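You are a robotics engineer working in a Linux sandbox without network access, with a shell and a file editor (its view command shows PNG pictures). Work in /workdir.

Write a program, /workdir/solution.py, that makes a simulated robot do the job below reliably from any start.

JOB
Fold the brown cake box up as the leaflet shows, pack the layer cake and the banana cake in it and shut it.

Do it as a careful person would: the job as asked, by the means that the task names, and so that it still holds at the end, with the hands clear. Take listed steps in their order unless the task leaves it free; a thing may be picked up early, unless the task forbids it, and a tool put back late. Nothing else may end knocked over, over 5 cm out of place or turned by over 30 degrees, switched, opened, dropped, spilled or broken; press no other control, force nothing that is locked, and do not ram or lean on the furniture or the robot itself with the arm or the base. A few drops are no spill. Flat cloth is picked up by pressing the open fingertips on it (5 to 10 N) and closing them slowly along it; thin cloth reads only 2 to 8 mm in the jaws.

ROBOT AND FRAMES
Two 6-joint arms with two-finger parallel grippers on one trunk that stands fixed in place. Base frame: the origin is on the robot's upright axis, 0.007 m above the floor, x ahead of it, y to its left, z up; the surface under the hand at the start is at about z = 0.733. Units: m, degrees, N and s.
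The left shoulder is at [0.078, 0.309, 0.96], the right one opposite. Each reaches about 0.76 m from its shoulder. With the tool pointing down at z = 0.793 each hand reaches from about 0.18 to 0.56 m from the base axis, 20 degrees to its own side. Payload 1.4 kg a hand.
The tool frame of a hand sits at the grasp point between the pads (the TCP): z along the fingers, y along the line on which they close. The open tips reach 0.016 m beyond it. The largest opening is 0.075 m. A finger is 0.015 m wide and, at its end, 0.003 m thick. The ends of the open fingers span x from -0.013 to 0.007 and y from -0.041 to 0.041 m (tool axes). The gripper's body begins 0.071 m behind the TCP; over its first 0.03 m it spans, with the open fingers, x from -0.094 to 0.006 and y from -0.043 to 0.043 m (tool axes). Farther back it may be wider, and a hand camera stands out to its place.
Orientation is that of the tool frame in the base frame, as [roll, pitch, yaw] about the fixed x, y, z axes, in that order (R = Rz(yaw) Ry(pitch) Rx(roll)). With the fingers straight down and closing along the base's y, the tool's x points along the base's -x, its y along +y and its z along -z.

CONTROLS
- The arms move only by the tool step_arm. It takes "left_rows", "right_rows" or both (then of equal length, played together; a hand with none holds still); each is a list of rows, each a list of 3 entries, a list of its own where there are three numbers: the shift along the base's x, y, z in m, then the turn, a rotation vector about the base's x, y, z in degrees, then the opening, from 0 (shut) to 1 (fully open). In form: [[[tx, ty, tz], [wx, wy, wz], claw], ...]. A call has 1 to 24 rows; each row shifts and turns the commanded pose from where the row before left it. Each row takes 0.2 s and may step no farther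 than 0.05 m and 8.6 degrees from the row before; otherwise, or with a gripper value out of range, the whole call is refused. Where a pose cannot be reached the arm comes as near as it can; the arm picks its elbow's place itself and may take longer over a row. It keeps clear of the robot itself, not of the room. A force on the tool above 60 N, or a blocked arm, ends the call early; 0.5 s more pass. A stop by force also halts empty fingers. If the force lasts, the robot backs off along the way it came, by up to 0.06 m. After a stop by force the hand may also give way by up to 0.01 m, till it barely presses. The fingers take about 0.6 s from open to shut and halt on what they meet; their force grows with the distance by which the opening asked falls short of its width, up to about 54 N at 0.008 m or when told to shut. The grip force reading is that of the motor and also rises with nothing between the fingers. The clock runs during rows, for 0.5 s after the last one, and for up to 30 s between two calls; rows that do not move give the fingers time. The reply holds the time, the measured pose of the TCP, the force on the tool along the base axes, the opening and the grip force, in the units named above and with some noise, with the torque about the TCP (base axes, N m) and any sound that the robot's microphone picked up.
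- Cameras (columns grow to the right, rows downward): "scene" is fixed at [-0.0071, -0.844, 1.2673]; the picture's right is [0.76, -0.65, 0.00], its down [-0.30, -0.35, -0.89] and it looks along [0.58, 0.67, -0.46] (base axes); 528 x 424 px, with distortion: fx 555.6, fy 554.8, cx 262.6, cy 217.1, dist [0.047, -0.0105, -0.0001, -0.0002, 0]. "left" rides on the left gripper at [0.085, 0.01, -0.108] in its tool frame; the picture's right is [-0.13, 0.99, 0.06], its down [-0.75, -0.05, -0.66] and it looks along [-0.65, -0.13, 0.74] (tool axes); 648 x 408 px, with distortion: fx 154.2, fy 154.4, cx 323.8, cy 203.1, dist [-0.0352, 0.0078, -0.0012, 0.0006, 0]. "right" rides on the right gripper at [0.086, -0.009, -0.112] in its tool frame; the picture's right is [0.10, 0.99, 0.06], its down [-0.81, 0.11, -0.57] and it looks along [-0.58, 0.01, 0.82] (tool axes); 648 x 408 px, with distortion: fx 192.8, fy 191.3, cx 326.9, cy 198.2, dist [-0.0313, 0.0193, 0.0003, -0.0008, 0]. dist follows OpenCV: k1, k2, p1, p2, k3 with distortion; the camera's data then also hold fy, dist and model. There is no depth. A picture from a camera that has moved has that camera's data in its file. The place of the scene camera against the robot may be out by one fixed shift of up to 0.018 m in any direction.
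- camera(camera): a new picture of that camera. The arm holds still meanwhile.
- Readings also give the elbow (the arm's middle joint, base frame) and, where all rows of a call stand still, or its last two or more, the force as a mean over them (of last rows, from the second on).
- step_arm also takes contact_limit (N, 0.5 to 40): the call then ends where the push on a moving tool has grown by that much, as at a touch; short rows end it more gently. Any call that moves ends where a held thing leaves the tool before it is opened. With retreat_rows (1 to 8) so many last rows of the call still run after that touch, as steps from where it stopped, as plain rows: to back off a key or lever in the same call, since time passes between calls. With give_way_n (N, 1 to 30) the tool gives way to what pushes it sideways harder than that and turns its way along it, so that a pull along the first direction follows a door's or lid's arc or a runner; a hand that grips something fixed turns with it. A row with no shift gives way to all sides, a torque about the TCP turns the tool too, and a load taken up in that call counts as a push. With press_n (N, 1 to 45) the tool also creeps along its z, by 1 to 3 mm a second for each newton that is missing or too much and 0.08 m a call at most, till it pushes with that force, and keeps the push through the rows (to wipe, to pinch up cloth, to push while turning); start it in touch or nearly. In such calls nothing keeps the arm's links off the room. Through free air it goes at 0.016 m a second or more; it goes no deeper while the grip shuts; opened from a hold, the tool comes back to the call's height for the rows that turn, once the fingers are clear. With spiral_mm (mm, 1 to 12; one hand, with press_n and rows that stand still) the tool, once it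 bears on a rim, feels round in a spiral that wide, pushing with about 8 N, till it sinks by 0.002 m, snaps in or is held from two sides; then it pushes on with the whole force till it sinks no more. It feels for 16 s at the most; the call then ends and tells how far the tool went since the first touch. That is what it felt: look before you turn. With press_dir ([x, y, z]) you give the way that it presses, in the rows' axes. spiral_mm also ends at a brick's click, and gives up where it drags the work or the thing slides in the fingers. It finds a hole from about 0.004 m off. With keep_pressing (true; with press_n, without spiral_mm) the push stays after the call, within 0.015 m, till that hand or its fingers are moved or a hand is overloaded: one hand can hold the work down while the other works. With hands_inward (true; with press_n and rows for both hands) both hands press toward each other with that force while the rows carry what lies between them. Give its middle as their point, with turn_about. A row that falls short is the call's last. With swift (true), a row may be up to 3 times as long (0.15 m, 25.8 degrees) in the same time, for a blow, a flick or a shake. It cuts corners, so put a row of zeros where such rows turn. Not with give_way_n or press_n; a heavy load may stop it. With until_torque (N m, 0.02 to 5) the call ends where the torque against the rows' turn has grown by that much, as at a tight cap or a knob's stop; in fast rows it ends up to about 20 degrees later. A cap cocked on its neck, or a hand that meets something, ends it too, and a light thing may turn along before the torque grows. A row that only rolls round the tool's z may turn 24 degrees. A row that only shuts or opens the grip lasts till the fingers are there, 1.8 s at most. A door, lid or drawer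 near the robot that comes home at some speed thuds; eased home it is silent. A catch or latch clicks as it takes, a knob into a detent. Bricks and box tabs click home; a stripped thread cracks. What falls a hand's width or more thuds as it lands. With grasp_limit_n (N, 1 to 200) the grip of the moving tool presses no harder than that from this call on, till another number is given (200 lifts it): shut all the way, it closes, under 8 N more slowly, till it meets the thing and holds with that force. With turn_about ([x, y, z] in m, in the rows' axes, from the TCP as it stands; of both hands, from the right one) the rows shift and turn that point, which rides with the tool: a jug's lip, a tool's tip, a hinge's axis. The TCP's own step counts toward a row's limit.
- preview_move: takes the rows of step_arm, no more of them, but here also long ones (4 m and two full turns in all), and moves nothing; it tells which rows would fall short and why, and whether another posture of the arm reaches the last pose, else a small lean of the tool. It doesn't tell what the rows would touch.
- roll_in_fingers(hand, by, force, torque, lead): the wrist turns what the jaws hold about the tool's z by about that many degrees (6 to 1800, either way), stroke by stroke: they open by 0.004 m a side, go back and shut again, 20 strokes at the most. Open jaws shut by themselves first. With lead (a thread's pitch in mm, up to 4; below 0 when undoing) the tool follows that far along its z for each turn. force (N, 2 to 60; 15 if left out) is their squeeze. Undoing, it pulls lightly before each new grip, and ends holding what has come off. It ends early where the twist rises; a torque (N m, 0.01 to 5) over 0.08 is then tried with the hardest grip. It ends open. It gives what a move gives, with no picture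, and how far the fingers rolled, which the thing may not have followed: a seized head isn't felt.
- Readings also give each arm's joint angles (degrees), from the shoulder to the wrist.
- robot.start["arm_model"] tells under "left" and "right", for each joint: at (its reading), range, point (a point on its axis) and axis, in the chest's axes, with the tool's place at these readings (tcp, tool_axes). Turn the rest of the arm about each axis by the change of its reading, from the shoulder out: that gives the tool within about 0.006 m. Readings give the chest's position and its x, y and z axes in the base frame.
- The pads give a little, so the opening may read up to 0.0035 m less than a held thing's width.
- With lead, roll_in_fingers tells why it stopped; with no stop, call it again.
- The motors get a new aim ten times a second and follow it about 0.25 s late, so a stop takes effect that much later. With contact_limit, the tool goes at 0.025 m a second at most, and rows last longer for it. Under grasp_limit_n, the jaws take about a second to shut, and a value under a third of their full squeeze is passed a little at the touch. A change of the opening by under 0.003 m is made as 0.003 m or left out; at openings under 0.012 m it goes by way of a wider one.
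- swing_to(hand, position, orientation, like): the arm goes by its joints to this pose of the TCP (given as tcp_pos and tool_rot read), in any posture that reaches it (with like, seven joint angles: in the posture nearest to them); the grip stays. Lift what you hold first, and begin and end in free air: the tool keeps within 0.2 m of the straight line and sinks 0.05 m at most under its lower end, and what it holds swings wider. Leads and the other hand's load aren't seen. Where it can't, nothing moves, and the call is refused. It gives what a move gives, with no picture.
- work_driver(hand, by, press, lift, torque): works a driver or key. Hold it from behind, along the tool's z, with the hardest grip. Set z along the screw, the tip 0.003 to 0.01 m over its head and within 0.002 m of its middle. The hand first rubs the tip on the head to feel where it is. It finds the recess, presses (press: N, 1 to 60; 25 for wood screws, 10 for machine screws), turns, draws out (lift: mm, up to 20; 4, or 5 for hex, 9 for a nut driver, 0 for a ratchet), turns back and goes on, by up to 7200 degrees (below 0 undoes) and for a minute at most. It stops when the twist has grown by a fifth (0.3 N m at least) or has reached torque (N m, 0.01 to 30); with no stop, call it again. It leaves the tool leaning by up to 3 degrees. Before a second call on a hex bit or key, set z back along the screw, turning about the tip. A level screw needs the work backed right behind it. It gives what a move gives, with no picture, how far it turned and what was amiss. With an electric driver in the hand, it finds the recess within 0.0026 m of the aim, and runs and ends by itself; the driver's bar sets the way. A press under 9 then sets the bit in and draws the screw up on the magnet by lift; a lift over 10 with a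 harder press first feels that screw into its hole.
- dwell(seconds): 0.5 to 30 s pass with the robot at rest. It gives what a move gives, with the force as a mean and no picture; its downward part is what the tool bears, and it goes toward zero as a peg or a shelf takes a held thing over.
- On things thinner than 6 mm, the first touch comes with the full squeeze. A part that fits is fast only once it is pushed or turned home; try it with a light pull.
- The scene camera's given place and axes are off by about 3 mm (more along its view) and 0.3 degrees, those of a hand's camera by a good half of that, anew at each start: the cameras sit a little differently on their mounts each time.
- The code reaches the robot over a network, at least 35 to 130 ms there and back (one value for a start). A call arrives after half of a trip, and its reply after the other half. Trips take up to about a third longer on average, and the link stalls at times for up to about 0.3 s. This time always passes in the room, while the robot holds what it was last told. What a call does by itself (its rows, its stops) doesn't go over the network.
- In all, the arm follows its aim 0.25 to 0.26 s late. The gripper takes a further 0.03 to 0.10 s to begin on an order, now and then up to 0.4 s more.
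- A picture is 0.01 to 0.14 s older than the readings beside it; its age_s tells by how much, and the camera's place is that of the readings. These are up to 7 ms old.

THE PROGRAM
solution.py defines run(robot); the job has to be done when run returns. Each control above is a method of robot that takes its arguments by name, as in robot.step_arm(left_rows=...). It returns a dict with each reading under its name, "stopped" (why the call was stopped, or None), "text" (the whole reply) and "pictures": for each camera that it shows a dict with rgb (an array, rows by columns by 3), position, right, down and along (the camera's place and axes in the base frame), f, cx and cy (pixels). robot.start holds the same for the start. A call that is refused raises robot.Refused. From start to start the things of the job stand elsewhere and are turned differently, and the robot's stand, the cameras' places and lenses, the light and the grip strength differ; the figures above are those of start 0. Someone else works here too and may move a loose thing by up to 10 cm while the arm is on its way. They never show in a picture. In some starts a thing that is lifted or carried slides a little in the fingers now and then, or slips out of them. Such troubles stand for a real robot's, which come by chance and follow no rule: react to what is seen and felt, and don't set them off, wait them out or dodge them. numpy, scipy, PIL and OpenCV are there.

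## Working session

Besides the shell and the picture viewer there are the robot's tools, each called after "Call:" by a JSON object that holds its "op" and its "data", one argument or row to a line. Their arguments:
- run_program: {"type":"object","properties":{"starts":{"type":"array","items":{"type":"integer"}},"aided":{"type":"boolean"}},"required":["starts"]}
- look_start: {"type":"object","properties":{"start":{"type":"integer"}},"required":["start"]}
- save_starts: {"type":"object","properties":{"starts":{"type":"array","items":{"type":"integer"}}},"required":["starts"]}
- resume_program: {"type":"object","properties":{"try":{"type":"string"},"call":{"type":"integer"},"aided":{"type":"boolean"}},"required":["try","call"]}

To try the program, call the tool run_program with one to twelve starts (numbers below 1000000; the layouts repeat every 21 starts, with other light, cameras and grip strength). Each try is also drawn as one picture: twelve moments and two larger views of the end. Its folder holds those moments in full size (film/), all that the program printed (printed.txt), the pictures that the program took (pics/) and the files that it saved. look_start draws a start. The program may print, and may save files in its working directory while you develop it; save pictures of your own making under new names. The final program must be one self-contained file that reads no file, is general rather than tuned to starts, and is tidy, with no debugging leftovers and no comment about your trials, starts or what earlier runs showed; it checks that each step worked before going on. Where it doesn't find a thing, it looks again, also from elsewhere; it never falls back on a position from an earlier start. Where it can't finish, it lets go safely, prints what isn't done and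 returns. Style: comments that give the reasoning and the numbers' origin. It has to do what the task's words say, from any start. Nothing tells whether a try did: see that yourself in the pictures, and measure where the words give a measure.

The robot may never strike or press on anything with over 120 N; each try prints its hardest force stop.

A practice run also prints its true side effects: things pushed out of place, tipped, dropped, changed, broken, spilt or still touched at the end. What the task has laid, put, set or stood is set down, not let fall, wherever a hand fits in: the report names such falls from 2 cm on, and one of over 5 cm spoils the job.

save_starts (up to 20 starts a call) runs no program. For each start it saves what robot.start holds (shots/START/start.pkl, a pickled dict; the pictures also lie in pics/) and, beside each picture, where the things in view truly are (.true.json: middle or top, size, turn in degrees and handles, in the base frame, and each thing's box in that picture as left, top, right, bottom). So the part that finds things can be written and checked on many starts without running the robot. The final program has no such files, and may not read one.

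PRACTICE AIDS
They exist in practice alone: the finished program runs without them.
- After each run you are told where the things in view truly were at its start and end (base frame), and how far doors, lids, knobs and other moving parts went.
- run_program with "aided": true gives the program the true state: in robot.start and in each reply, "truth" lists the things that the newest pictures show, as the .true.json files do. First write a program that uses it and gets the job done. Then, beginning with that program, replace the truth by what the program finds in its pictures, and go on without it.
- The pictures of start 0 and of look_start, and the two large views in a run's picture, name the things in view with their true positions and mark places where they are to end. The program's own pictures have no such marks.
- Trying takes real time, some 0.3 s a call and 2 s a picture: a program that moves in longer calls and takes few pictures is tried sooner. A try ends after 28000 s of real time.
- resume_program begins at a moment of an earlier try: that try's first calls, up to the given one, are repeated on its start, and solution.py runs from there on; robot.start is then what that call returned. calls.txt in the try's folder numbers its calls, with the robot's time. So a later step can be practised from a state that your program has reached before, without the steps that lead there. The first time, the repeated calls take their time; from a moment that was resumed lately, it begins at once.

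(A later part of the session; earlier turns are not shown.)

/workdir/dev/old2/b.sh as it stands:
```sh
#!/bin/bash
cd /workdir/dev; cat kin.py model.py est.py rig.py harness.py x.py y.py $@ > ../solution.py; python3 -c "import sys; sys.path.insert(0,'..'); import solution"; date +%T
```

```bash
cd /workdir; cat src/e_rig.py src/i_run.py
```

```text
# ---------------------------------------------------------------- moving

# The joints are springs, so a push is made by ordering a hand beyond its goal. All three figures come from comparing
# orders, readings and pictures under load.
STIFFNESS = np.array([80e3, 80e3, 80e3, 10e3, 10e3, 10e3])  # N mm a radian
FRICTION = np.array([0.06, 0.22, 0.1, 0.08, 0.1, 0.1])  # degrees by which a joint comes to rest behind its order
FLEX = 0.15  # the links give by this share of the joints' give, unseen by the motors
MOST_GIVE = 24  # degrees; from about 28 on, the robot takes a joint for blocked and backs off
CLEAR = 75  # travelling height of a hand's lowest point; the walls stand 55 high


class Upset(Failed):
    """A move was stopped or missed its hold. The step may be tried again after a new look."""


def tries(count, what):
    """Numbers the tries at something, and gives up after the last."""
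    yield from range(count)
    raise Failed(what)


@contextmanager
def attempt(*hands):
    """Frees the hands if the moves within are upset."""
    try:
        yield
    except Upset:
        for hand in hands:
            hand.let_go()


class Hand:
    """One arm, steered by where its tool truly is and by the push that it should exert at its point of contact."""

    def __init__(self, rig, name):
        self.rig, self.name = rig, name
        self.command = self.goal = read_pose(name, rig.reply)
        self.gap, self.push, self.contact = JAWS, NONE, TIP
        self.ordered, self.lead = read_joints(name, rig.reply), np.zeros(6)

    @property
    def width(self):
        return 1000 * self.rig.reply[self.name + "_grip_width"]

    @property
    def squeeze(self):
        return self.rig.reply[self.name + "_grip_force"]

    @property
    def tool(self):
        q = read_joints(self.name, self.rig.reply)
        return self.rig.belief.correction(self.name, q, slack=-FLEX * self.give(q, self.push)) @ read_pose(self.name, self.rig.reply)

    @property
    def miss(self):
        return apply(self.goal, self.contact) - apply(self.tool, self.contact)

    def levers(self, q):
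        """How far the point of contact moves for a radian of each joint."""
        T, points, axes = chain(self.name, q)
        return np.cross(axes, apply(T, self.contact) - points)

    def give(self, q, push):
        return np.degrees(self.levers(q) @ push / STIFFNESS)

    def needed(self, limit):
        """The push that would take up most of what a loaded fingertip now misses its goal by."""
        J = self.levers(read_joints(self.name, self.rig.reply))
        push = self.push + 0.8 * np.linalg.solve(J.T @ (J / STIFFNESS[:, None]) + 0.7 * np.eye(3), self.miss)
        return push * min(1, limit / (norm(push) + 1e-9))

    def joints_for(self, T):
        q = solve(self.name, T)
        for _ in range(2):
            q = solve(self.name, inv(self.rig.belief.correction(self.name, q)) @ T)
        return q

    def room(self, *poses):
        return min(room(self.joints_for(T)) for T in poses)

    def way_round(self, poses_for):
        """The jaws are alike, so each grip can be made two ways round (1 or -1). Gives the one that suits the joints."""
        return max((1, -1), key=lambda way: self.room(*poses_for(way)))

    def order(self, T, push):
        q = self.joints_for(T)
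        if (q != np.clip(q, LOW, HIGH)).any():  # at a joint's stop the tilt gives way, not the fingertip's place
            tilted = chain(self.name, np.clip(q, LOW, HIGH))[0][:3, :3]
            q = solve(self.name, placed(tilted, apply(chain(self.name, q)[0], self.contact), self.contact))
        q = q + np.clip(self.give(q, push), -MOST_GIVE, MOST_GIVE)
        self.lead, self.ordered = np.clip(self.lead + 2 * (q - self.ordered), -FRICTION, FRICTION), q
        return chain(self.name, np.clip(q + self.lead, LOW, HIGH))[0]

    def rebase(self):
        """In free air, takes the measured pose for the ordered one, which cancels the arm's sag."""
        self.command = chain(self.name, solve(self.name, read_pose(self.name, self.rig.reply)) + self.lead)[0]

    def move(self, path=None, gap=None, push=None, speed=150, **options):
        """Goes through poses, openings and pushes. Each is a list of waypoints, one value, or None to keep it."""
        legs = max(len(value) if isinstance(value, list) else 1 for value in (path, gap, push))
        lists = [value if isinstance(value, list) else [now if value is None else value] * legs
                 for value, now in ((path, self.goal), (gap, self.gap), (push, self.push))]
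        steps = []
        for T, opening, force in zip(*lists):
            rows = max(1, norm((T - self.goal)[:3, 3]) / (0.2 * speed), norm(force - self.push) / 2.5,
                       norm(turn_between(self.goal, T)) / min(7.5, 0.08 * speed))
            steps += [(blend(self.goal, T, t), self.gap + t * (opening - self.gap), self.push + t * (force - self.push))
                      for t in np.linspace(0, 1, int(np.ceil(rows)) + 1)[1:]]
            self.goal, self.gap, self.push = T, opening, force
        self.play(steps, options)

    def rows_for(self, steps):
        """As many of the steps as fit in a call, as rows, and the step that each row belongs to."""
        rows, owners = [], []
        for i, (T, gap, push) in enumerate(steps):
            order = self.order(T, push)
            stride, turn = (order - self.command)[:3, 3], turn_between(self.command, order)
            parts = 1 + int(max(norm(stride) / 49, norm(turn) / 8.5))
            if len(rows) + parts > 24:
                break
            rows += [[(stride / parts / 1000).tolist(), (turn / parts).tolist(), float(np.clip(gap / JAWS, 0, 1))]] * parts
            owners += [i] * parts
            self.command = order
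        return rows, owners

    def play(self, steps, options):
        while steps:
            rows, owners = self.rows_for(steps)
            self.rig.take(self.rig.robot.step_arm(**{self.name + "_rows": rows}, **options))
            reply, done = self.rig.reply, owners[-1] + 1
            if reply["stopped"]:
                for hand in self.rig.hands:
                    hand.command = read_pose(hand.name, reply)
                if "left the tool" not in reply["stopped"]:
                    raise Upset(f"the {self.name} hand was stopped")
                # A card that turns in the jaws counts as having left them, which is harmless. But the stop drops
                # the orders of both hands, so the other one has to take up its push again.
                if self.rig.other(self).push.any():
                    self.rig.other(self).move()
                row = re.search(r"row (\d+)", reply["stopped"])
                done = owners[min(int(row[1]), len(owners)) - 1 if row else -1]
            short = re.search(r"short by ([\d.]+) m", reply["text"])
            if short and float(short[1]) > 0.015:
                raise Upset(f"the {self.name} hand fell short")
            steps = steps[done:]

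    def settle(self, within=1.5):
        """Repeats the order till the hand, in free air, is where it should be."""
        for _ in range(3):
            if norm(self.miss) > within:
                self.rebase()
                self.move()

    def lower(self, T):
        """Sinks to a pose in stages, each making up for the last one's miss. Gives whether nothing held it up."""
        start, stages = self.goal, 1 + int(norm((T - self.goal)[:3, 3]) / 12)
        for stage in range(stages):
            self.rebase()
            self.move(blend(start, T, (stage + 1) / stages), speed=35)
            if stage and self.miss[2] < -9:  # the first stage may only take up the joints' play
                return False
        return True

    def raised(self, T, height):
        """The pose lifted until the whole hand is at least so high above the table."""
        lowest = apply(T, np.vstack(hand_shapes(JAWS) + [CAMERA_LUMP]))[:, 2].min()
        return shift(0, 0, max(0, self.rig.belief.place[2] + height - lowest)) @ T

    def travel(self, T, gap=None, height=CLEAR):
        """Goes up, across and down, each in a call of its own so that no corner is cut."""
        if self.push.any():
            self.move(push=NONE)
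        self.contact = TIP
        A, B = self.raised(self.goal, height), self.raised(T, height)
        if A[2, 3] > self.goal[2, 3] + 1:
            self.move(A)
        self.rebase()
        # Across by the joints, so that the wrist turns the way that its stops allow.
        a, b = solve(self.name, A), solve(self.name, B)
        way = [self.raised(chain(self.name, q)[0], height) for q in np.linspace(a, b, int(np.abs(b - a).max() / 20) + 2)[1:-1]]
        self.move(way + [B], gap, speed=200)
        if B[2, 3] > T[2, 3]:
            self.settle(3)
            self.move(T, speed=120)

    def overlook(self, point, R, height=120):
        """Opens the hand above a point, or as near as the arm gets, so that its camera sees what lies around it."""
        T = pose(R, (*point[:2], self.rig.belief.place[2] + height))
        easy = unit((point - foot(self.name)) * (1, 1, 0)) * 330 + foot(self.name)
        poses = [shift(*(easy - point)[:2] * t, 0) @ T for t in np.linspace(0, 1, 21)]
        self.travel(next((P for P in poses if self.room(P) > 3), poses[-1]), JAWS)

    def facing(self, point, yaw=0, pitch=0, roll=0):
        """Tool axes with the fingers down and the camera looking along the arm toward a point, or turned from there."""
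        return rot(EZ, bearing(*(point - foot(self.name))[:2])) @ rot(EY, pitch) @ rot(EX, roll) @ rot(EZ, yaw) @ DOWN

    def rest(self, height=CLEAR):
        """Stands aside, with the camera turned toward the work."""
        side = SIDE[self.name]
        self.travel(pose(rot(EZ, -30 * side) @ DOWN, (320, 380 * side - 40, self.rig.belief.place[2] + 170)), JAWS, height)

    def let_go(self):
        """Drops all push, opens a little and draws the fingers back, from wherever the hand has got to."""
        self.goal, self.push = self.tool, NONE
        self.move(gap=min(JAWS, self.width + 14), grasp_limit_n=200)
        self.move(shift(0, 0, 15) @ self.goal @ shift(0, 0, -35), speed=80)


class Rig:
    """The robot, its latest readings and the belief about the scene."""

    def __init__(self, robot):
        self.robot, self.reply, self.belief, self.heard = robot, robot.start, Belief(), ""
        self.belief.place[2] = TABLE_Z
        self.cakes, self.views = {}, []
        self.cake_squeeze = 4.6  # lifts a cake unless the pads are very slick; it dents from 7 N on
        self.hands = self.left, self.right = Hand(self, "left"), Hand(self, "right")

    def other(self, hand):
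        return self.right if hand is self.left else self.left

    def take(self, reply):
        self.reply = reply
        self.heard += str(reply.get("heard") or "")

    def dwell(self, seconds):
        self.take(self.robot.dwell(seconds=seconds))

    def view(self, name):
        return View(name, self.robot.camera(camera=name)["pictures"][name], self.reply)

    def at(self, fingers, closing, point, at=TIP):
        """The tool pose with its point `at` on a point of the box; the two directions are in the box's frame too."""
        return self.belief.box @ placed(aim(fingers, closing), np.asarray(point, float), at)

    def track(self, views):
        """Fits the box to pictures, the first of which must agree. Failing that, allows for its having been moved."""
        moved = self.belief
        for turn in range(3):
            if turn == 2:
                moved = Belief(self.belief.x, self.belief.cov)
                moved.place[:] = self.belief.jostled(50).fitted(views, WIDE)[0].place
            fit, shares = moved.jostled(10).fitted(views[:1] if turn == 1 else views)
            if shares[0] > FITS:
                self.belief = fit
                return True
        return False

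    def look(self, hand, u=0, v=0, R=None, height=120):
        """Measures the box from above its point (u, v), or else from elsewhere. Gives the creases' angles."""
        for du, dv, dz in ((0, 0, 0), (0, 0, 70), (-50, 60, 50), (30, -60, 30)):
            point = apply(self.belief.box, (u + du, v + dv, 0))
            with attempt(hand):
                hand.overlook(point, hand.facing(point) if R is None else R, height + dz)
            self.views = [self.view(hand.name), self.view("scene")]
            if self.track(self.views):
                return self.belief.folds
            R = None
        raise Failed("the box does not look as it should")


# ---------------------------------------------------------------- the job

# The folds follow the leaflet's order. The cakes lie side by side with a finger's room between them and the walls.
STEPS = [
    ("find the box", find_box),
    ("make room for folding", make_room),
    ("fold up the sides", fold_sides),
    ("fold in the ears", fold_ears),
    ("roll and lock the front wall", fold_front),
    ("fold the wings and the flap", fold_wings_and_flap),
    ("raise the back wall and the lid", raise_lid),
    ("pack the layer cake", lambda rig: pack(rig, "layer cake", -37)),
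    ("pack the banana cake", lambda rig: pack(rig, "banana cake", 28)),
    ("shut the box", shut),
]


def run(robot):
    rig, left_to_do = Rig(robot), list(STEPS)
    try:
        while left_to_do:
            left_to_do[0][1](rig)
            left_to_do.pop(0)
        print("The box is folded, packed and shut.")
    except (Failed, robot.Refused) as why:
        print(f"Stopped, because {why}. Not done:", ", ".join(name for name, _ in left_to_do))
        for hand in rig.hands:
            with suppress(Failed, robot.Refused):
                hand.let_go()
    for hand in rig.hands:
        with suppress(Failed, robot.Refused):
            hand.rest(240 if left_to_do else CLEAR)
```

```bash
cd /workdir; sed -n '20,75p' runs/064_start18/calls.txt | cut -c1-220; ls runs/064_start18; du -sh runs/064_start18; df -h /workdir | tail -1
```

```text
20 27.9 s camera
21 30.9 s step_arm
22 31.0 s camera
23 33.3 s step_arm
24 33.4 s camera
25 35.7 s step_arm
26 35.8 s camera
27 38.7 s step_arm
28 38.8 s camera
29 41.1 s step_arm
30 41.2 s camera
31 43.7 s step_arm
32 43.8 s camera
33 44.7 s step_arm
34 46.5 s step_arm
35 46.6 s camera
36 49.1 s step_arm
37 49.1 s camera
38 54.6 s step_arm
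39 54.7 s camera
40 61.1 s step_arm
41 61.2 s camera
42 66.4 s step_arm
43 67.4 s step_arm
44 67.5 s camera
45 68.3 s step_arm
46 69.3 s step_arm
47 70.3 s step_arm
48 71.4 s step_arm
49 72.4 s step_arm
50 73.7 s step_arm
51 75.0 s step_arm
52 76.2 s step_arm
53 77.5 s step_arm
54 78.8 s step_arm
55 79.8 s step_arm
56 80.6 s step_arm
57 81.4 s step_arm
58 82.2 s step_arm
59 83.7 s step_arm
60 84.5 s step_arm
61 87.2 s step_arm
62 88.3 s step_arm
63 89.1 s step_arm
64 89.9 s step_arm
65 91.2 s step_arm
66 92.4 s step_arm
67 93.1 s step_arm
68 96.2 s step_arm
69 96.2 s camera
70 101.7 s step_arm
71 101.7 s camera
72 108.1 s step_arm
73 108.2 s camera
74 112.0 s step_arm
75 112.9 s step_arm
calls.txt
film
film.png
pics
printed.txt
solution.py
15M	runs/064_start18
/dev/vda        252G  5.4G   76G   7% /
```

```bash
cd /workdir; sed -n '75,125p' runs/064_start18/calls.txt | tr '\n' ';' | cut -c1-1800; echo; tail -3 runs/064_start18/calls.txt; cat runs/064_start18/printed.txt | head; ls runs/064_start18/pics | tail -8; cat dev/harness.py; cat dev/b.sh
```

```text
75 112.9 s step_arm;76 113.0 s camera;77 113.8 s step_arm;78 114.8 s step_arm;79 115.8 s step_arm;80 116.8 s step_arm;81 117.8 s step_arm;82 118.6 s step_arm;83 119.4 s step_arm;84 120.2 s step_arm;85 120.9 s step_arm;86 121.7 s step_arm;87 122.5 s step_arm;88 123.3 s step_arm;89 124.1 s step_arm;90 124.9 s step_arm;91 125.7 s step_arm;92 126.4 s step_arm;93 127.2 s step_arm;94 128.0 s step_arm;95 128.8 s step_arm;96 129.6 s step_arm;97 130.4 s step_arm;98 131.2 s step_arm;99 131.9 s step_arm;100 132.7 s step_arm;101 133.5 s step_arm;102 134.3 s step_arm;103 135.1 s step_arm;104 135.9 s step_arm;105 136.7 s step_arm;106 137.4 s step_arm;107 138.2 s step_arm;108 139.0 s step_arm;109 139.8 s step_arm;110 140.6 s step_arm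;111 141.4 s step_arm;112 142.1 s step_arm;113 142.9 s step_arm;114 143.7 s step_arm;115 144.5 s step_arm;116 145.3 s step_arm;117 146.1 s step_arm;118 146.9 s step_arm;119 147.7 s step_arm;120 148.4 s step_arm;121 149.2 s step_arm;122 150.0 s step_arm;123 150.8 s step_arm;124 151.6 s step_arm;125 152.3 s step_arm;

53229 41931.3 s step_arm
53230 41932.1 s step_arm
53231 41932.8 s step_arm
084_left.json
084_left.png
087_left.json
087_left.png
090_left.json
090_left.png
093_left.json
093_left.png

import pickle, traceback, time, sys, base64, zlib
TK = {'near side':'right side','far side':'left side','near front ear':'right front ear','far front ear':'left front ear','near back ear':'right back ear','far back ear':'left back ear',
      'front':'front wall','top':'wall top','inner':'inner wall','back':'back wall','lid':'lid','near wing':'right lid wing','far wing':'left lid wing','flap':'lid flap'}
SH = {k: ''.join(w[0] for w in k.split()) if ' ' in k else k[:2].upper() for k in TK}
class Rec:
    def __init__(self, robot):
        self.r = robot; self.start = robot.start; self.Refused = robot.Refused
        self.log = [('start', {}, robot.start)]; self.th = {}; self.see(robot.start)
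    def see(self, out):
        self.now = {x['name'].replace('brown cake box ', ''): x for x in out.get('truth', [])}; self.th.update(self.now)
    def __getattr__(self, name):
        def f(**kw):
            out = getattr(self.r, name)(**kw); self.see(out)
            small = dict(out, pictures={k: dict(p, rgb=cv2.imencode('.png', np.asarray(p['rgb']))[1]) for k, p in out.get('pictures', {}).items()})
            self.log.append((name, kw, small))
            for l in out['text'].split('\n'):
                if name != 'camera' and not l.startswith(('left_', 'right_', 'chest', 'time_s', 'stops so')) and 'joints allow' not in l:
                    OUT.append('LEFT' if 'left the tool' in l else '{%d %s}' % (call(), re.sub(r'approached as far as the arm can|\(the readings.*|\(1 is at the shoulder\)', '', l)[:150]))
            return out
        return f
NOTES, OUT, STATES, LOOKS, FIRST, BLOB, REC, RIG, OFF, SHOWN, STEP, LAST, MOCK = [], [], {}, {}, 0, None, None, None, np.zeros(4), {}, 0, 99, False
def call(): return FIRST + len(REC.log) - 1
def f0(a): return ','.join('%.0f' % (x + 0.0) for x in np.round(np.ravel(a)) + 0.0)
def note(*a):
    NOTES.append('[%d] ' % call() + ' '.join(map(str, (*OUT, *a)))); OUT.clear()
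def tplace(th):
    b = th['brown cake box']; yaw = (b['yaw'] + 360) % 360 - 180
    return np.r_[np.array(b['centre']) * 1000, yaw]
def tnow(k): return REC.th.get(TK[k], {}).get('now', 0)
def changes():
    o = ['%s=%.0f' % (SH[k], tnow(k)) for k in TK if abs(tnow(k) - SHOWN.get(k, 0)) > 2.5 and not SHOWN.update({k: tnow(k)})]
    b = REC.th.get('brown cake box')
    if b and (abs(tplace(REC.th) - SHOWN.get('box', 0)) > (6, 6, 3, 3)).any(): SHOWN['box'] = tplace(REC.th); o.append('box' + f0(SHOWN['box']) + (' t%d' % b['tilt'] if b['tilt'] else ''))
    for n in CAKES:
        c = REC.th.get(n)
        if c and abs(np.r_[np.array(c['centre']) * 1000, c['tilt']] - SHOWN.get(n, 0)).max() > 4: SHOWN[n] = np.r_[np.array(c['centre']) * 1000, c['tilt']]; o.append(n[:3] + f0(SHOWN[n]))
    return ' '.join(o)
def save():
    STATES[call()] = pickle.dumps(dict(step=STEP, off=OFF, shown=SHOWN, x=RIG.belief.x, cov=RIG.belief.cov, heard=RIG.heard, cakes={k: c.numbers for k, c in RIG.cakes.items()},
                                       hands=[{k: v for k, v in vars(h).items() if k != 'rig'} for h in RIG.hands]))
def wrap(owner, name, before=None, after=None):
    get, put = (owner.__getitem__, owner.__setitem__) if isinstance(owner, dict) else (lambda n: getattr(owner, n), lambda n, v: setattr(owner, n, v))
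    f = get(name)
    def g(*a, **k):
        if before: before(*a, **k)
        try: r = f(*a, **k)
        except Upset as e:
            if not hasattr(e, 'told'): e.told = 1; OUT.append('UPSET(%s %s@%d)' % (e, name, call()))
            raise
        if after: after(r, *a, **k)
        return r
    put(name, g)
def after_track(ok, rig, views):
    e = f0((rig.belief.place - tplace(REC.th) - OFF)[[0, 1, 3]]) if REC.th else f0(rig.belief.place[[0, 1, 3]])
    prior = dict(zip(CREASES, np.sqrt(np.diag(LOOKS[call()][1]))[54:]))
    bad = ['%s~%.0f' % (SH[k], a) for k, a in rig.belief.folds.items() if (abs(a - tnow(k)) > 2.5 or not REC.th) and prior[k] > 2.5]
    OUT.append('<%d %s%s %s>' % (call(), '' if ok else 'FAIL ', f0(100 * np.array(SHARES)), ' '.join([e] + bad)))
SHARES = []
def before_track(rig, views): SHARES.clear(); LOOKS[call()] = (rig.belief.x.copy(), rig.belief.cov.copy())
def order_check(r, h, T, push):
    q = h.ordered; m = min((q - LOW).min(), (HIGH - q).min()); short = norm(chain(h.name, solve(h.name, inv(RIG.belief.correction(h.name, q)) @ T))[0][:3, 3] - (inv(RIG.belief.correction(h.name, q)) @ T)[:3, 3])
    if m < -2 or short > 2:
        w = [f.name for f in traceback.extract_stack() if f.name not in ('g', 'order_check', 'rows_for', 'play', 'move', 'settle')][-2:]
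        k = 'LIMIT(%s J%d' % ('/'.join(w), 1 + np.minimum(q - LOW, HIGH - q).argmin()); v = max(-m, short)
        old = [o for o in OUT if str(o).startswith(k)]
        for o in old: v = max(v, float(o.split()[-1][:-1])); OUT.remove(o)
        OUT.append('%s %.0f)' % (k, v))
def instrument():
    G = globals()
    wrap(Belief, 'fitted', None, lambda r, *a, **k: SHARES.extend(r[1]))
    wrap(Rig, 'track', before_track, after_track); wrap(Rig, 'look', lambda *a, **k: save()); wrap(Hand, 'order', None, order_check); wrap(Hand, 'play')
    wrap(Rig, 'dwell', None, lambda r, rig, s: s > 2 and REC.th and OUT.append('(%s)' % changes()))
    for o, names in ((Crease, 'stroke bend press_over'), (Front, 'swing_up push_up roll_in'),
                     (G, 'hold carry_cake hold_front lift_by_flap stand_back_wall push_lid tuck_flap')):
        for n in names.split(): wrap(o, n, None, lambda r, *a, n=n, **k: OUT.append('%s: %s' % (n, changes())))
    for n in 'fold_up fold_ear slide_box'.split(): wrap(G, n, None, lambda r, *a, n=n, **k: note(changes()))
    wrap(G, 'grip_gently', None, lambda r, h, w, f: OUT.append('grip%s %.1f/%.1f %.1fN' % ('R' * int(h.gap == 0), h.width, w, h.squeeze)))
    def cal(r, rig):
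        if REC.th: OFF[:] = rig.belief.place - tplace(REC.th)
        OUT.append('cal %s off %s' % (f0(100 * np.array(SHARES[-14:])), f0(OFF)))
    wrap(G, 'calibrate', lambda rig: SHARES.clear(), cal)
    def cakefit(r, *a, **k):
        if sys._getframe(2).f_code.co_name == '<genexpr>': return
        c, q = r; t = REC.th.get(c.name); OUT.append('<%d %s q%.0f %s>' % (call(), c.name[:3], 100 * q, f0(np.r_[c.numbers[:2] - OFF[:2] - 1000 * np.array(t['centre'][:2]), (c.numbers[3] - t['yaw'] + 90) % 180 - 90]) if t else f0(c.numbers)))
    wrap(G, 'fit_cake', None, cakefit)
    wrap(G, 'find_cake', lambda *a: LOOKS.update({call(): (RIG.belief.x.copy(), RIG.belief.cov.copy())}), lambda r, b, v, n, l: r is None and OUT.append('<%d no %s>' % (call(), n[:3])))
    def made(r, rig, robot):
        global RIG; RIG = rig
        if BLOB:
            rig.belief = Belief(ST['x'], ST['cov']); rig.heard = ST['heard']; rig.cakes = {k: Cake(k, *c) for k, c in ST['cakes'].items()}
            for h, v in zip(rig.hands, ST['hands']): vars(h).update(v)
    wrap(Rig, '__init__', None, made)
    def step(i, name, f):
        def g(rig):
            global STEP; STEP = i; save()
            try: f(rig)
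            except Failed as e: note('FAILED', e, changes()); raise
            note(changes(), '#%d done' % i)
        return name, g
    STEPS[:] = [step(i, *s) for i, s in enumerate(STEPS) if STEP <= i <= LAST]
real_run = run
def run(robot):
    global REC, ST, STEP
    REC = Rec(robot)
    if BLOB: ST = pickle.loads(zlib.decompress(base64.b64decode(BLOB))); STEP = ST['step']; OFF[:] = ST['off']; SHOWN.update(ST['shown'])
    instrument()
    try: real_run(REC)
    except Exception:
        e = sys.exc_info(); note('EXC', repr(e[1]), ' < '.join('%s:%d' % (f.name, f.lineno) for f in traceback.extract_tb(e[2])[:0:-1] if f.name != 'g')); print(NOTES[-1][-300:])
    finally:
        note('END', changes(), 'cpu %.0f' % time.process_time())
        if not MOCK: pickle.dump([None] * FIRST + REC.log, open('log.pkl', 'wb')); pickle.dump((STATES, LOOKS), open('states.pkl', 'wb'))
        open('notes.txt', 'w').write('\n'.join(NOTES) + '\n')
#!/bin/bash
# b.sh [final | extra files]: builds solution.py, with the development harness unless "final"
cd /workdir/dev; if [ "$1" = final ]; then cat ../src/[a-y]_*.py; else cat ../src/[a-y]_*.py harness.py $@; fi > ../solution.py; python3 -c "import sys; sys.path.insert(0,'..'); import solution"; date +%T
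```

```bash
cd /workdir; cat src/d_vision.py
```

```text
# ---------------------------------------------------------------- seeing the box

# Colours are log(red/green) and log(blue/green), counted from the grey table's, which takes out light and colour cast.
BROWN = np.array([0.14, -0.20])
# How far across the model's outline each round of a fit looks (px). An uncalibrated hand is off by up to 25 px.
NARROW, WIDE = (8, 6, 4, 3, 3), (25, 25, 16, 10, 6, 4, 3, 3)
# A picture's own slack in degrees a joint: small for the camera that the work goes by, larger for those that only help.
STEADY, LOOSE = 0.15, 0.4
TABLE_Z = 737.0  # about the task's figure; the fit finds the true height
FITS = 0.62  # the share of the outline that a fit must find; a wrong fit can match about half


def sample(image, px):
    px = px.astype(np.float32)
    return cv2.remap(image, px[..., 0], px[..., 1], cv2.INTER_LINEAR, borderMode=cv2.BORDER_REPLICATE)


def grow(mask, pixels):
    return cv2.dilate(mask, np.ones((2 * pixels + 1,) * 2, np.uint8))


def likeness(hue, colour):
    """0 to 1: whether a hue lies in the colour's direction from grey, and at least half as far. Shade deepens it."""
    along = hue @ colour / (colour @ colour)
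    across = hue @ (colour[1], -colour[0]) / (colour @ colour)
    return (np.clip(0.5 + (along - 0.55) / 0.3, 0, 1) / (1 + (across / (0.2 + 0.3 * np.abs(along))) ** 6)).astype(np.float32)


class View:
    """One picture, with its lens and the robot's readings at that moment."""

    def __init__(self, name, picture, reply):
        self.name, self.lens, self.reply = name, picture, reply
        self.q = {hand: read_joints(hand, reply) for hand in SIDE}
        U, _, V = np.linalg.svd(np.column_stack([picture["right"], picture["down"], picture["along"]]))
        self.read = pose(U @ V, 1000 * np.array(picture["position"]))
        self.rgb = cv2.GaussianBlur(np.asarray(picture["rgb"], np.float32), (0, 0), 0.7)
        self.shape = self.rgb.shape[:2]
        self.hue = np.log((self.rgb[..., [0, 2]] + 8) / (self.rgb[..., [1]] + 8))
        self.slack = np.zeros(6)
        self.clear = self.card = self.votes = None

    def project(self, P):
        """Pixels of points in the camera's frame."""
        lens = self.lens
        z = np.maximum(P[..., 2], 2.0)
        x, y = P[..., 0] / z, P[..., 1] / z
        k1, k2, p1, p2, k3 = lens.get("dist", np.zeros(5))
        # The lens's polynomial holds only as far out as the picture's corners.
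        r2 = np.minimum(x * x + y * y, 1.2 * (lens["cx"] ** 2 + lens["cy"] ** 2) / lens["f"] ** 2)
        g = 1 + r2 * (k1 + r2 * (k2 + r2 * k3)) + 2 * np.clip(p1 * y + p2 * x, -0.01, 0.01)
        return np.stack([lens["cx"] + lens["f"] * (x * g + p2 * r2), lens["cy"] + lens.get("fy", lens["f"]) * (y * g + p1 * r2)], -1)

    def shows(self, P):
        """Which points in the camera's frame are in the picture and not behind the robot."""
        return (norm(P[..., :2]) < 2.3 * (P[..., 2] - 10)) & (sample(self.clear, np.atleast_3d(self.project(P).T).T) > 0.99).reshape(P.shape[:-1])

    def paint(self, outlines, scale=1.0, convex=False):
        """The mask that these outlines, in the camera's frame, cover."""
        mask = np.zeros([int(n * scale) for n in self.shape], np.uint8)
        px = np.int32(16 * ((self.project(np.vstack(outlines)) + 0.5) * scale - 0.5))
        for part in np.split(px, np.cumsum([len(outline) for outline in outlines])[:-1]):
            if len(part) > 2:
                cv2.fillPoly(mask, [cv2.convexHull(part) if convex else part], 1, shift=4)
        return mask

    def balance(self, region, percent=60):
        """Counts hues from the table's, taken as the least brown part of a region."""
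        hue = self.hue[(region > 0) & (self.clear > 0)]
        if len(hue) > 50:
            warmth = hue[:, 0] - hue[:, 1]
            self.hue = self.hue - np.median(hue[warmth <= np.percentile(warmth, percent)], 0)
        clipped = self.rgb[..., 0] > 248  # where red is overexposed, blue alone has to tell brown from grey
        self.hue[clipped, 0] = np.maximum(self.hue[clipped, 0], self.hue[clipped, 1] * BROWN[0] / BROWN[1])

    def beyond_table(self, camera):
        """The pixels that look at the room behind the table. The lens's distortion does not matter here."""
        rows, columns = np.indices(self.shape)
        rays = np.dstack([columns - self.lens["cx"], rows - self.lens["cy"], 0 * rows + self.lens["f"]]) @ camera[:3, :3].T
        hits = camera[:3, 3] + rays * (TABLE_Z - camera[2, 3]) / np.minimum(rays[..., 2:], -1e-3)
        return (np.abs(hits[..., :2] - (400, -180)) > (380, 580)).any(-1)

    def mark_card(self, region, camera):
        """Marks the card, learning its shade in this picture from the brown pixels of a region."""
        hue = self.hue[(region > 0) & (self.clear > 0)]
        hue = hue[likeness(hue, 0.7 * BROWN) > 0.5]
        shade = np.median(hue, 0) if len(hue) > 200 else BROWN
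        self.card = likeness(self.hue, shade * min(1, 0.27 / norm(shade)))
        # Light from the card makes deep shadows brown. They cannot be told from its underside, so both are left out.
        light = self.rgb.sum(-1)
        gloom = np.uint8((self.card > 0.5) & (light < 0.4 * np.average(light, weights=self.card * region + 1e-9)))
        self.clear *= 1 - grow(cv2.morphologyEx(gloom, cv2.MORPH_OPEN, np.ones((2, 2))), 1)
        votes = np.minimum(2 * self.card - 1, ~self.beyond_table(camera))  # the room has brown things of its own
        self.votes = cv2.resize(votes * self.clear, (self.shape[1] // 2, self.shape[0] // 2), interpolation=cv2.INTER_AREA)


class Belief:
    """A Kalman filter over the errors of the arms and cameras, the box's place and the angles of its creases.

    Each arm has six joint offsets, a move of its foot, a move of its camera and four sags that go with the posture.
    Each picture may besides be off by a little slack of its own, for what that model leaves out.
    """
    ARM = {"left": slice(0, 22), "right": slice(22, 44)}
    SCENE, PLACE, FOLDS = slice(44, 50), slice(50, 54), slice(54, 54 + len(CREASES))
    # The task's figures: joints of 2 to 6 degrees in all, camera mounts of 2 to 3 mm, a scene shift of up to 18 mm.
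    SIGMA = np.array(2 * ([2, 2, 2, 2.5, 2.5, 2.5] + [5, 5, 5, 1, 1, 1] + [2, 2, 3.5, 0.2, 0.2, 0.2] + [0.5, 0.5, 0.7, 0.4])
                     + [10, 10, 10, 0.3, 0.3, 0.3] + [20, 20, 12, 3] + [0.01] * len(CREASES))

    def __init__(self, x=0 * SIGMA, cov=np.diag(SIGMA ** 2)):
        self.x, self.cov = x.copy(), cov.copy()

    @property
    def place(self):
        """The box's x, y, z and yaw."""
        return self.x[self.PLACE]

    @property
    def box(self):
        return lying(*self.place)

    @property
    def folds(self):
        return dict(zip(CREASES, self.x[self.FOLDS]))

    def doubt(self, i, sigma):
        self.cov[i], self.cov[:, i] = 0, 0
        self.cov[i, i] = sigma ** 2

    def expect(self, crease, angle, sigma):
        """Tells the filter what a crease should now measure; an angle of None leaves it as it was."""
        i = self.FOLDS.start + CREASES.index(crease)
        self.x[i] = self.x[i] if angle is None else angle
        self.doubt(i, sigma)

    def jostled(self, sigma):
        """This belief, given that the box may have slid by about so much."""
        belief = Belief(self.x, self.cov)
        for i, s in ((0, sigma), (1, sigma), (3, sigma / 3)):
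            belief.doubt(self.PLACE.start + i, s)
        return belief

    def freeze(self):
        """Ends the calibration, so that no later misfit can spoil it."""
        for i in (*range(self.PLACE.start), self.PLACE.start + 2):
            self.doubt(i, 1e-3)

    def correction(self, hand, q, x=None, slack=0.0):
        """The move from where the hand is read to where it is."""
        e = (self.x if x is None else x)[self.ARM[hand]]
        lean = sind([q[1], q[1] + q[2], q[1] + q[2] + q[3], q[4]])
        at = shift(*foot(hand))
        bent = chain(hand, q + e[:6] + np.r_[0, e[18:] * lean, 0] + slack)[0]
        return at @ twist(e[6:12]) @ inv(at) @ bent @ inv(chain(hand, q)[0])

    def camera(self, view, x=None, slack=None):
        x = self.x if x is None else x
        slack = view.slack if slack is None else slack
        if view.name == "scene":
            return view.read @ twist(x[self.SCENE] + slack * [8, 8, 8, 0.3, 0.3, 0.3])
        return self.correction(view.name, view.q[view.name], x, slack) @ view.read @ twist(x[self.ARM[view.name]][12:18])

    def camera_slopes(self, view):
        """How points in the camera's frame shift and turn with each state and with the picture's slack."""
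        n = len(self.x)
        part = self.ARM.get(view.name, self.SCENE)
        C, slopes = self.camera(view), np.zeros((6, n + 6))
        for i in [*range(part.start, part.stop), *range(n, n + 6)]:
            y = np.r_[self.x, view.slack]
            y[i] += 0.01
            D = inv(self.camera(view, y[:n], y[n:])) @ C
            slopes[:, i] = np.r_[D[:3, 3], D[2, 1], D[0, 2], D[1, 0]] / 0.01
        return slopes

    def frames(self, x):
        B = lying(*x[self.PLACE])
        return {name: B @ F for name, F in panel_frames(dict(zip(CREASES, x[self.FOLDS]))).items()}

    @staticmethod
    def silhouette(view, T, frames, scale=1.0, faces=(0,)):
        return view.paint([apply(T @ frames[name], RIMS[name] + z * EZ) for name in PANELS for z in faces], scale)

    def mask_robot(self, view):
        T, lumps = inv(self.camera(view)), []
        for hand in SIDE:
            to_camera = T @ self.correction(hand, view.q[hand])
            shapes = hand_shapes(1000 * view.reply[hand + "_grip_width"]) + [CAMERA_LUMP] * (hand != view.name)
            lumps += [apply(to_camera @ read_pose(hand, view.reply), shape) for shape in shapes]
            if hand != view.name:
                lumps += [apply(to_camera, shape) for shape in arm_shapes(hand, view.q[hand])]
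        hidden = view.paint([lump[lump[:, 2] > 25] for lump in lumps], convex=True)
        hidden[[0, -1]], hidden[:, [0, -1]] = 1, 1
        view.clear = np.float32(1 - grow(hidden, 3))

    def prepare(self, view):
        view.slack = np.zeros(6)
        self.mask_robot(view)
        box = self.silhouette(view, inv(self.camera(view)), self.frames(self.x))
        view.balance(grow(box, 40) - grow(box, 8))
        view.mark_card(box, self.camera(view))
        return view

    def search(self, views):
        """A rough fit: moves whatever is doubtful about the box until its silhouette covers the most card."""
        cameras = [inv(self.camera(view)) for view in views]
        sigma = np.sqrt(np.diag(self.cov))

        def score(x):
            frames = self.frames(x)
            votes = sum((view.votes * self.silhouette(view, T, frames, 0.5)).sum() for view, T in zip(views, cameras))
            return votes - 8 * (((x - self.x) / sigma) ** 2).sum()

        x, steps = self.x.copy(), np.where(sigma > 2.5, sigma, 0)
        steps[:self.PLACE.start], steps[self.PLACE.start + 2] = 0, 0
        unknown = self.FOLDS.start + np.flatnonzero(sigma[self.FOLDS] >= 15)
        steps[unknown] = 12
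        for _ in range(1 + unknown.any()):  # two angles can look alike, so all are tried, and again with the box in place
            angles = [x[unknown], *itertools.product(*[range(0, 121, 6 * len(unknown)) for _ in unknown])]
            guesses = np.tile(x, (len(angles), 1))
            guesses[:, unknown] = angles
            x = climb(score, max(guesses, key=score), steps, 0.8)
        return x

    def outline(self, view, T, frames):
        """The model's edge points that border on the background: panel, place, pixel and outward normal of each."""
        eye, parts = inv(T)[:3, 3], []
        for k, (name, F) in enumerate(frames.items()):
            P, out = apply(F, MARKS[name][0]), MARKS[name][1] @ F[:3, :3].T
            # A cut edge is bright enough to count as card only where it faces up; else the visible face's end shows.
            lit = (((eye - P) * out).sum(1) > 0) & (out[:, 2] > 0.3)
            face = np.sign((eye - P) @ F[:3, 2]) * np.where(lit, -1, 1)
            parts.append((np.full(len(P), k), P + np.outer(face * CARD / 2, F[:3, 2]), out, np.cross(F[:3, 2], out)))
        panel, P, out, along = (np.concatenate(part) for part in zip(*parts))
        px = view.project(apply(T, P))
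        normal = unit(view.project(apply(T, P + along)) - px) @ [[0, -1], [1, 0]]
        spread = (normal * (view.project(apply(T, P + out)) - px)).sum(1)
        normal *= np.sign(spread)[:, None]
        beyond = px[:, None] + np.array([2.2, 3.5, 6])[:, None] * normal[:, None]
        covered = sample(self.silhouette(view, T, frames, faces=(-CARD / 2, CARD / 2)), beyond).any(1)
        end_on = np.abs((unit(eye - P) * along).sum(1)) > 0.93
        keep = view.shows(apply(T, P)) & ~covered & ~end_on & (np.abs(spread) > 0.08)
        return panel[keep], P[keep], px[keep], normal[keep]

    def edges(self, view, slopes, x, reach):
        """Looks across the model's outline for the card's edge. Gives the misses (px), their slopes and the number sought."""
        C, frames = self.camera(view, x), self.frames(x)
        panel, P, px, normal = self.outline(view, inv(C), frames)
        if len(P) == 0:
            return np.zeros(0), np.zeros((0, len(x) + 6)), 0
        offsets = np.arange(-reach - 3, reach + 3.1, 0.5)
        lines = px[:, None] + offsets[:, None] * normal[:, None]
        card, colour = sample(view.card, lines), sample(view.rgb, lines)
        step = card[:, 1:-11] * (1 - card[:, 11:-1]) * sample(view.clear, lines)[:, 6:-6]
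        contrast = norm(colour[:, 5:-7] - colour[:, 7:-5])
        i = np.arange(len(P))
        j = np.clip((step * contrast ** (0.3 if reach > 6 else 1)).argmax(1), 1, step.shape[1] - 2)
        a, b, c = contrast[i, j - 1], contrast[i, j], contrast[i, j + 1]
        miss = offsets[6 + j] + 0.5 * np.clip(0.5 * (a - c) / np.minimum(a - 2 * b + c, -1e-3), -1, 1)

        seen = apply(inv(C), P)
        G = np.stack([((view.project(seen + 0.01 * e) - px) * normal).sum(1) / 0.01 for e in np.eye(3)], 1)
        J = np.hstack([G, np.cross(seen, G)]) @ slopes
        G = G @ C[:3, :3].T
        J[:, self.PLACE] = np.c_[G, np.radians(np.cross(P - x[self.PLACE][:3], G)[:, 2])]
        for k, name in enumerate(frames):
            while name != "base":
                parent, at, axis, _ = PANELS[name]
                lever = np.cross(frames[name][:3, :3] @ axis, P[panel == k] - apply(frames[name], at))
                J[panel == k, self.FOLDS.start + CREASES.index(name)] = np.radians((lever * G[panel == k]).sum(1))
                name = parent
        found = step[i, j] > 0.3
        # Against a brown floor or under tinted light, hue fails. That is no fault of the fit if some edge is there.
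        sharp = (np.abs(offsets[6 + contrast.argmax(1)]) < 2) & (contrast.max(1) > 15)
        return miss[found], J[found], len(P) - np.maximum(0.8 * sharp, 0.5 * (card.min(1) > 0.3))[~found].sum()

    def fitted(self, views, reaches=NARROW):
        """The belief that these pictures lead to, and for each the share of the outline that was found in place."""
        n, x = len(self.x), self.search([self.prepare(view) for view in views])
        slopes = [self.camera_slopes(view) for view in views]
        prior = np.diag(np.r_[np.zeros(n), np.repeat([STEADY] + [LOOSE] * (len(views) - 1), 6) ** -2.0])
        prior[:n, :n] = np.linalg.inv(self.cov)
        y = np.r_[x - self.x, np.zeros(6 * len(views))]
        for reach in reaches:
            misses, rows, sought = zip(*[self.edges(view, slope, x, reach) for view, slope in zip(views, slopes)])
            J = np.vstack([np.c_[row[:, :n], np.kron(own, row[:, n:])] for row, own in zip(rows, np.eye(len(views)))])
            r = np.concatenate(misses) + J @ y
            for turn in range(6):  # wrong edges are weighed down step by step
                weight = (1 + ((r - J @ y) / max(0.8, reach / (1.5 + turn))) ** 2) ** -2 / max(1.0, reach / 4) ** 2
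                information = J.T @ (J * weight[:, None]) + prior
                y = np.linalg.solve(information, J.T @ (weight * r))
            x = self.x + y[:n]
            for view, slack in zip(views, y[n:].reshape(-1, 6)):
                view.slack = slack
        hits = np.split(np.abs(r - J @ y) < 1.8, np.cumsum([len(miss) for miss in misses])[:-1])
        return Belief(x, np.linalg.inv(information)[:n, :n]), [hit.sum() / max(count, 50) for hit, count in zip(hits, sought)]


# The part of the table that the arms can reach, as a grid for views from above.
CELL = 5
GRID = np.mgrid[100:850:CELL, -750:650:CELL, 0:1][..., 0].transpose(1, 2, 0).astype(float)
TABLE_MIDDLE = finer(corners((380, 680), (-550, 330), [TABLE_Z])[[0, 1, 3, 2]])


def from_above(belief, view, image, z):
    """An image of the view laid onto the grid at height z, and where the view sees the grid."""
    P = apply(inv(belief.camera(view)), GRID + z * EZ)
    return sample(image, view.project(P)), view.shows(P)


def slide(votes, outlines, ring, allowed):
    """Slides and turns a flat shape over a map of votes. Gives the four best places, 60 or more apart, as (x, y, yaw)."""
    half, matches = int(max(norm(outline).max() for outline in outlines) / CELL) + ring + 1, []
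    yaws = range(-180, 180, 4)
    for yaw in yaws:
        stencil = np.zeros((2 * half + 1,) * 2, np.uint8)
        for outline in outlines:
            cv2.fillPoly(stencil, [np.int32(16 * ((outline @ rot(EZ, yaw).T)[:, 1::-1] / CELL + half))], 1, shift=4)
        kernel = np.float32(2.0 * stencil - grow(stencil, ring)) / stencil.sum()
        matches.append(cv2.filter2D(np.float32(votes), -1, kernel, borderType=cv2.BORDER_CONSTANT))
    for _ in range(4):
        turn, i, j = np.unravel_index(np.where(allowed, matches, -np.inf).argmax(), np.shape(matches))
        allowed = allowed & (norm(GRID - GRID[i, j]) > 60)
        yield *GRID[i, j, :2], yaws[turn]


def find_blank(views):
    """A rough first belief, from pictures of the flat blank; None if no two cameras agree on it."""
    votes, belief = 0, Belief()
    for view in views:
        belief.mask_robot(view)
        region = view.paint([apply(inv(belief.camera(view)), TABLE_MIDDLE)])
        view.balance(region, 35)
        view.mark_card(region, belief.camera(view))
        card, seen = from_above(belief, view, view.card, TABLE_Z)
        votes = votes + (2 * card - 1) * seen * (2 if view.name == "scene" else 1)
    best, most = None, 1.4
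    for x, y, yaw in slide(votes, list(RIMS.values()), 5, (np.abs(GRID[..., :2] - (480, -50)) < (170, 420)).all(-1)):
        belief, total = Belief(), 0
        belief.place[:] = x, y, TABLE_Z, yaw
        for view in views:
            fit, (share,) = belief.fitted([view], WIDE)
            if share > FITS:
                belief, total = fit, total + share
        if total > most:
            best, most = Belief(belief.x), total
    return best


# ---------------------------------------------------------------- seeing the cakes

CAKES = ("layer cake", "banana cake")
CAKE_SIZE = np.array([124, 46, 31.5])  # of both, as measured on pictures; the fit allows for some percent more or less


class Cake:
    """A cake as a block that lies at x, y, z (its underside) and yaw."""

    def __init__(self, name, x, y, z, yaw, percent=100):
        self.name, self.numbers = name, np.array([x, y, z, yaw, percent], float)
        self.frame, self.size = lying(x, y, z, yaw), CAKE_SIZE * percent / 100

    def rim(self, level=1, margin=0):
        """Its outline in the base frame, at the underside (0) or the top (1)."""
        x, y = self.size[:2] / 2 + margin
        return apply(self.frame, finer(corners((-x, x), (-y, y), [level * self.size[2]])[[0, 1, 3, 2]]))

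    def patch(self, view, T, margin=0, boxed=False):
        """The pixels by which it is known: its top, and the banana cake's brown sides too unless they are seen against card."""
        levels = (0.9, 1) if boxed or self.name == "layer cake" else (0.1, 1)
        return view.paint([apply(T, np.vstack([self.rim(level, margin) for level in levels]))], convex=True)


def crust(view):
    """How much redder than card each pixel is."""
    return cv2.GaussianBlur(np.float32(view.hue @ (1, -BROWN[0] / BROWN[1])), (0, 0), 1)


def mottled_patch(view):
    """The banana cake against card: its crust is redder and its slices are yellower. In deep shadow, hue is mere noise."""
    light, usable = view.rgb.sum(-1), view.clear * (1 - grow(np.uint8(view.hue[..., 0] < -0.12), 2))
    unlike = np.abs(crust(view) - np.median(np.r_[crust(view)[usable > 0], 0]))
    unlike *= np.minimum(1, light / np.average(light, weights=usable + 1e-9)) * usable
    mask = cv2.morphologyEx(np.uint8(unlike > max(0.045, 0.3 * unlike.max())), cv2.MORPH_OPEN, np.ones((2, 2)))
    blobs = cv2.findContours(cv2.morphologyEx(mask, cv2.MORPH_CLOSE, np.ones((5, 5))), cv2.RETR_EXTERNAL, cv2.CHAIN_APPROX_SIMPLE)[0]
    parts = [blob for blob in blobs if cv2.contourArea(blob) >= 0.15 * max(map(cv2.contourArea, blobs))]
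    return cv2.fillPoly(0 * mask, [cv2.convexHull(np.vstack(parts))], 1) if parts else mask


def cake_votes(name, view, boxed=False):
    """1 where a pixel has the cake's colour, -1 where it has the ground's. The line is drawn at a third of its depth of hue."""
    if boxed and name == "banana cake":
        return np.float32((2.0 * mottled_patch(view) - 1) * view.clear)
    red, blue = view.hue[..., 0], view.hue[..., 1]
    depth = np.minimum(-red - 0.09, -red - blue - 0.12) if name == "layer cake" else np.minimum(red - blue - 0.18, red)
    return np.float32(np.clip(depth / 0.04, -1, 1) * view.clear)


def fit_cake(belief, views, cake, steps=(10, 10, 0, 8, 3), boxed=False):
    """The cake moved to where the pictures show it, and how well it stands out there (up to 1)."""
    cameras, votes = [inv(belief.camera(view)) for view in views], []
    for view, T in zip(views, cameras):
        belief.mask_robot(view)
        mouth = view.paint([apply(T @ belief.box, 0.92 * RIMS["base"] + WALL * EZ)])
        view.clear *= mouth if boxed else 1 - grow(belief.silhouette(view, T, belief.frames(belief.x)), 2)
        view.balance(mouth if boxed else cake.patch(view, T, 50) - cake.patch(view, T, 15), 100)
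        votes.append(cake_votes(cake.name, view, boxed))

    def total(images, numbers, margin=0):
        patches = [Cake(cake.name, *numbers).patch(view, T, margin, boxed) for view, T in zip(views, cameras)]
        return sum(image[patch > 0].sum() for image, patch in zip(images, patches))

    found = climb(lambda numbers: total(votes, numbers) * (1 - ((numbers[4] - 100) / 30) ** 2), cake.numbers, steps, 0.4)
    clear = [view.clear for view in views]
    inside = total(votes, found) / max(total(clear, found), 150)
    around = (total(votes, found, 12) - total(votes, found)) / max(total(clear, found, 12) - total(clear, found), 100)
    cake = Cake(cake.name, *found)
    if cake.name == "banana cake" and inside > 0:  # with its slices it is mottled, unlike a drawn box or a brown floor
        tones = np.concatenate([crust(view)[cake.patch(view, T, 0, boxed) * view.clear > 0] for view, T in zip(views, cameras)])
        inside = min(inside, np.ptp(np.percentile(tones, (20, 90))) / 0.11)
    return cake, min(inside, -around)


def find_cake(belief, views, name, least):
    """The cake on the table, from pictures that overlook it; None if they don't show all of it."""
    table, votes, voters = belief.place[2] - CARD / 2, 0, 1
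    for view in views:
        T = inv(belief.camera(view))
        belief.mask_robot(view)
        view.clear *= 1 - grow(belief.silhouette(view, T, belief.frames(belief.x)), 2)
        view.balance(view.paint([apply(T, TABLE_MIDDLE)]), 100)
        vote, seen = from_above(belief, view, cake_votes(name, view), table + CAKE_SIZE[2])
        votes, voters = votes + vote * seen, voters + seen
    places = slide(votes / voters, [Cake(name, 0, 0, 0, 0).rim()], 3, (np.abs(GRID[..., :2] - (530, 100)) < (230, 500)).all(-1))
    cake, quality = max((fit_cake(belief, views, Cake(name, x, y, table, yaw)) for x, y, yaw in places), key=lambda fit: fit[1])
    shown = np.any([view.shows(apply(inv(belief.camera(view)), cake.rim())) for view in views], 0)
    return cake if quality > least and shown.mean() > least + 0.2 else None
```

```bash
cd /workdir; grep -n "while " src/*.py; sed -n '/^def climb/,/^$/p' src/a_geometry.py; awk 'NR>1{d=$2-p; printf "%.1f ", d} {p=$2}' runs/064_start18/calls.txt | cut -c1-900; ls runs/064_start18/film runs/064_start18/pics | tr '\n' ' '
```

```text
src/d_vision.py:267:            while name != "base":
src/e_rig.py:129:        while steps:
src/f_fold.py:57:    the fixed side and pins the blank, while the outer finger works the panel.
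src/f_fold.py:196:            rig.belief.expect(ear, None, 8)  # the table bends the ears back while their side rises
src/f_fold.py:258:    """The near side is finished last: while it still leans out, the hand that bends the far one has room above it."""
src/f_fold.py:322:        """The outer finger backs the front wall while the inner one rolls the inner wall down and squeezes its tabs home."""
src/g_cakes.py:7:    leaning across it (roll) holds only while the upper fingertip still meets its side, which is up to 20 degrees."""
src/g_cakes.py:112:    while hand.width > width - 7 and touches < 10:
src/h_lid.py:130:    # The lid would spring up again, so the finger on it presses on while the other one lets the flap onto the wall.
src/i_run.py:23:        while left_to_do:
def climb(score, x, steps, finest):
    """Maximises a score by trying each number up and down, halving the steps down to `finest`."""
    x, steps, best = np.array(x, float), np.array(steps, float), score(x)
    for _ in range(40):
        before = best
        for i in np.flatnonzero(steps >= finest):
            for way in (1, -1):
                y = x.copy()
                y[i] += way * steps[i]
                if (value := score(y)) > best:
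                    x, best = y, value
                    break
        if best == before:
            steps /= 2
    return x
0.0 3.3 0.0 3.0 0.0 2.4 0.1 2.3 0.1 2.9 0.1 2.3 0.1 2.6 0.1 0.9 2.6 1.6 0.1 3.0 0.1 2.3 0.1 2.3 0.1 2.9 0.1 2.3 0.1 2.5 0.1 0.9 1.8 0.1 2.5 0.0 5.5 0.1 6.4 0.1 5.2 1.0 0.1 0.8 1.0 1.0 1.1 1.0 1.3 1.3 1.2 1.3 1.3 1.0 0.8 0.8 0.8 1.5 0.8 2.7 1.1 0.8 0.8 1.3 1.2 0.7 3.1 0.0 5.5 0.0 6.4 0.1 3.8 0.9 0.1 0.8 1.0 1.0 1.0 1.0 0.8 0.8 0.8 0.7 0.8 0.8 0.8 0.8 0.8 0.8 0.7 0.8 0.8 0.8 0.8 0.8 0.8 0.7 0.8 0.8 0.8 0.8 0.8 0.8 0.7 0.8 0.8 0.8 0.8 0.8 0.7 0.8 0.8 0.8 0.8 0.8 0.8 0.8 0.7 0.8 0.8 0.8 0.8 0.7 0.8 0.8 0.8 0.8 0.8 0.8 0.7 0.9 0.7 0.8 0.8 0.8 0.8 0.8 0.8 0.7 0.8 0.8 0.8 0.8 0.8 0.7 0.8 0.8 0.8 0.8 0.8 0.7 0.8 0.8 0.8 0.8 0.7 0.8 0.8 0.8 0.8 0.8 0.8 0.8 0.7 0.8 0.8 0.8 0.8 0.7 0.8 0.8 0.8 0.8 0.8 0.8 0.7 0.8 0.8 0.8 0.8 0.8 0.7 0.8 0.8 0.8 0.8 0.8 0.8 0.8 0.7 0.8 0.8 0.8 0.8 0.8 0.7 0.8 0.8 0.8 0.8 0.8 0.7 0.8 0.8 0.8 0.8 0.8 0.8 0.7 0.8 0.8 0.8 0.8 0.8 0.8 0.7 0.8 0.8 0.8 0.8 0.7 0.8 0.8 0.8 
runs/064_start18/film: 00_0s.png 01_507s.png 02_2158s.png 03_4000s.png 04_7408s.png 05_10080s.png 06_15197s.png 07_20677s.png 08_25388s.png 09_29612s.png 10_36359s.png 11_41933s.png  runs/064_start18/pics: 000_left.json 000_left.png 000_right.json 000_right.png 000_scene.json 000_scene.png 002_scene.json 002_scene.png 004_left.json 004_left.png 007_left.json 007_left.png 009_left.json 009_left.png 011_left.json 011_left.png 014_left.json 014_left.png 016_left.json 016_left.png 019_left.json 019_left.png 024_right.json 024_right.png 026_right.json 026_right.png 029_right.json 029_right.png 031_right.json 031_right.png 034_right.json 034_right.png 036_right.json 036_right.png 039_right.json 039_right.png 042_scene.json 042_scene.png 044_left.json 044_left.png 047_left.json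 047_left.png 050_left.json 050_left.png 054_left.json 054_left.png 084_left.json 084_left.png 087_left.json 087_left.png 090_left.json 090_left.png 093_left.json 093_left.png 
```

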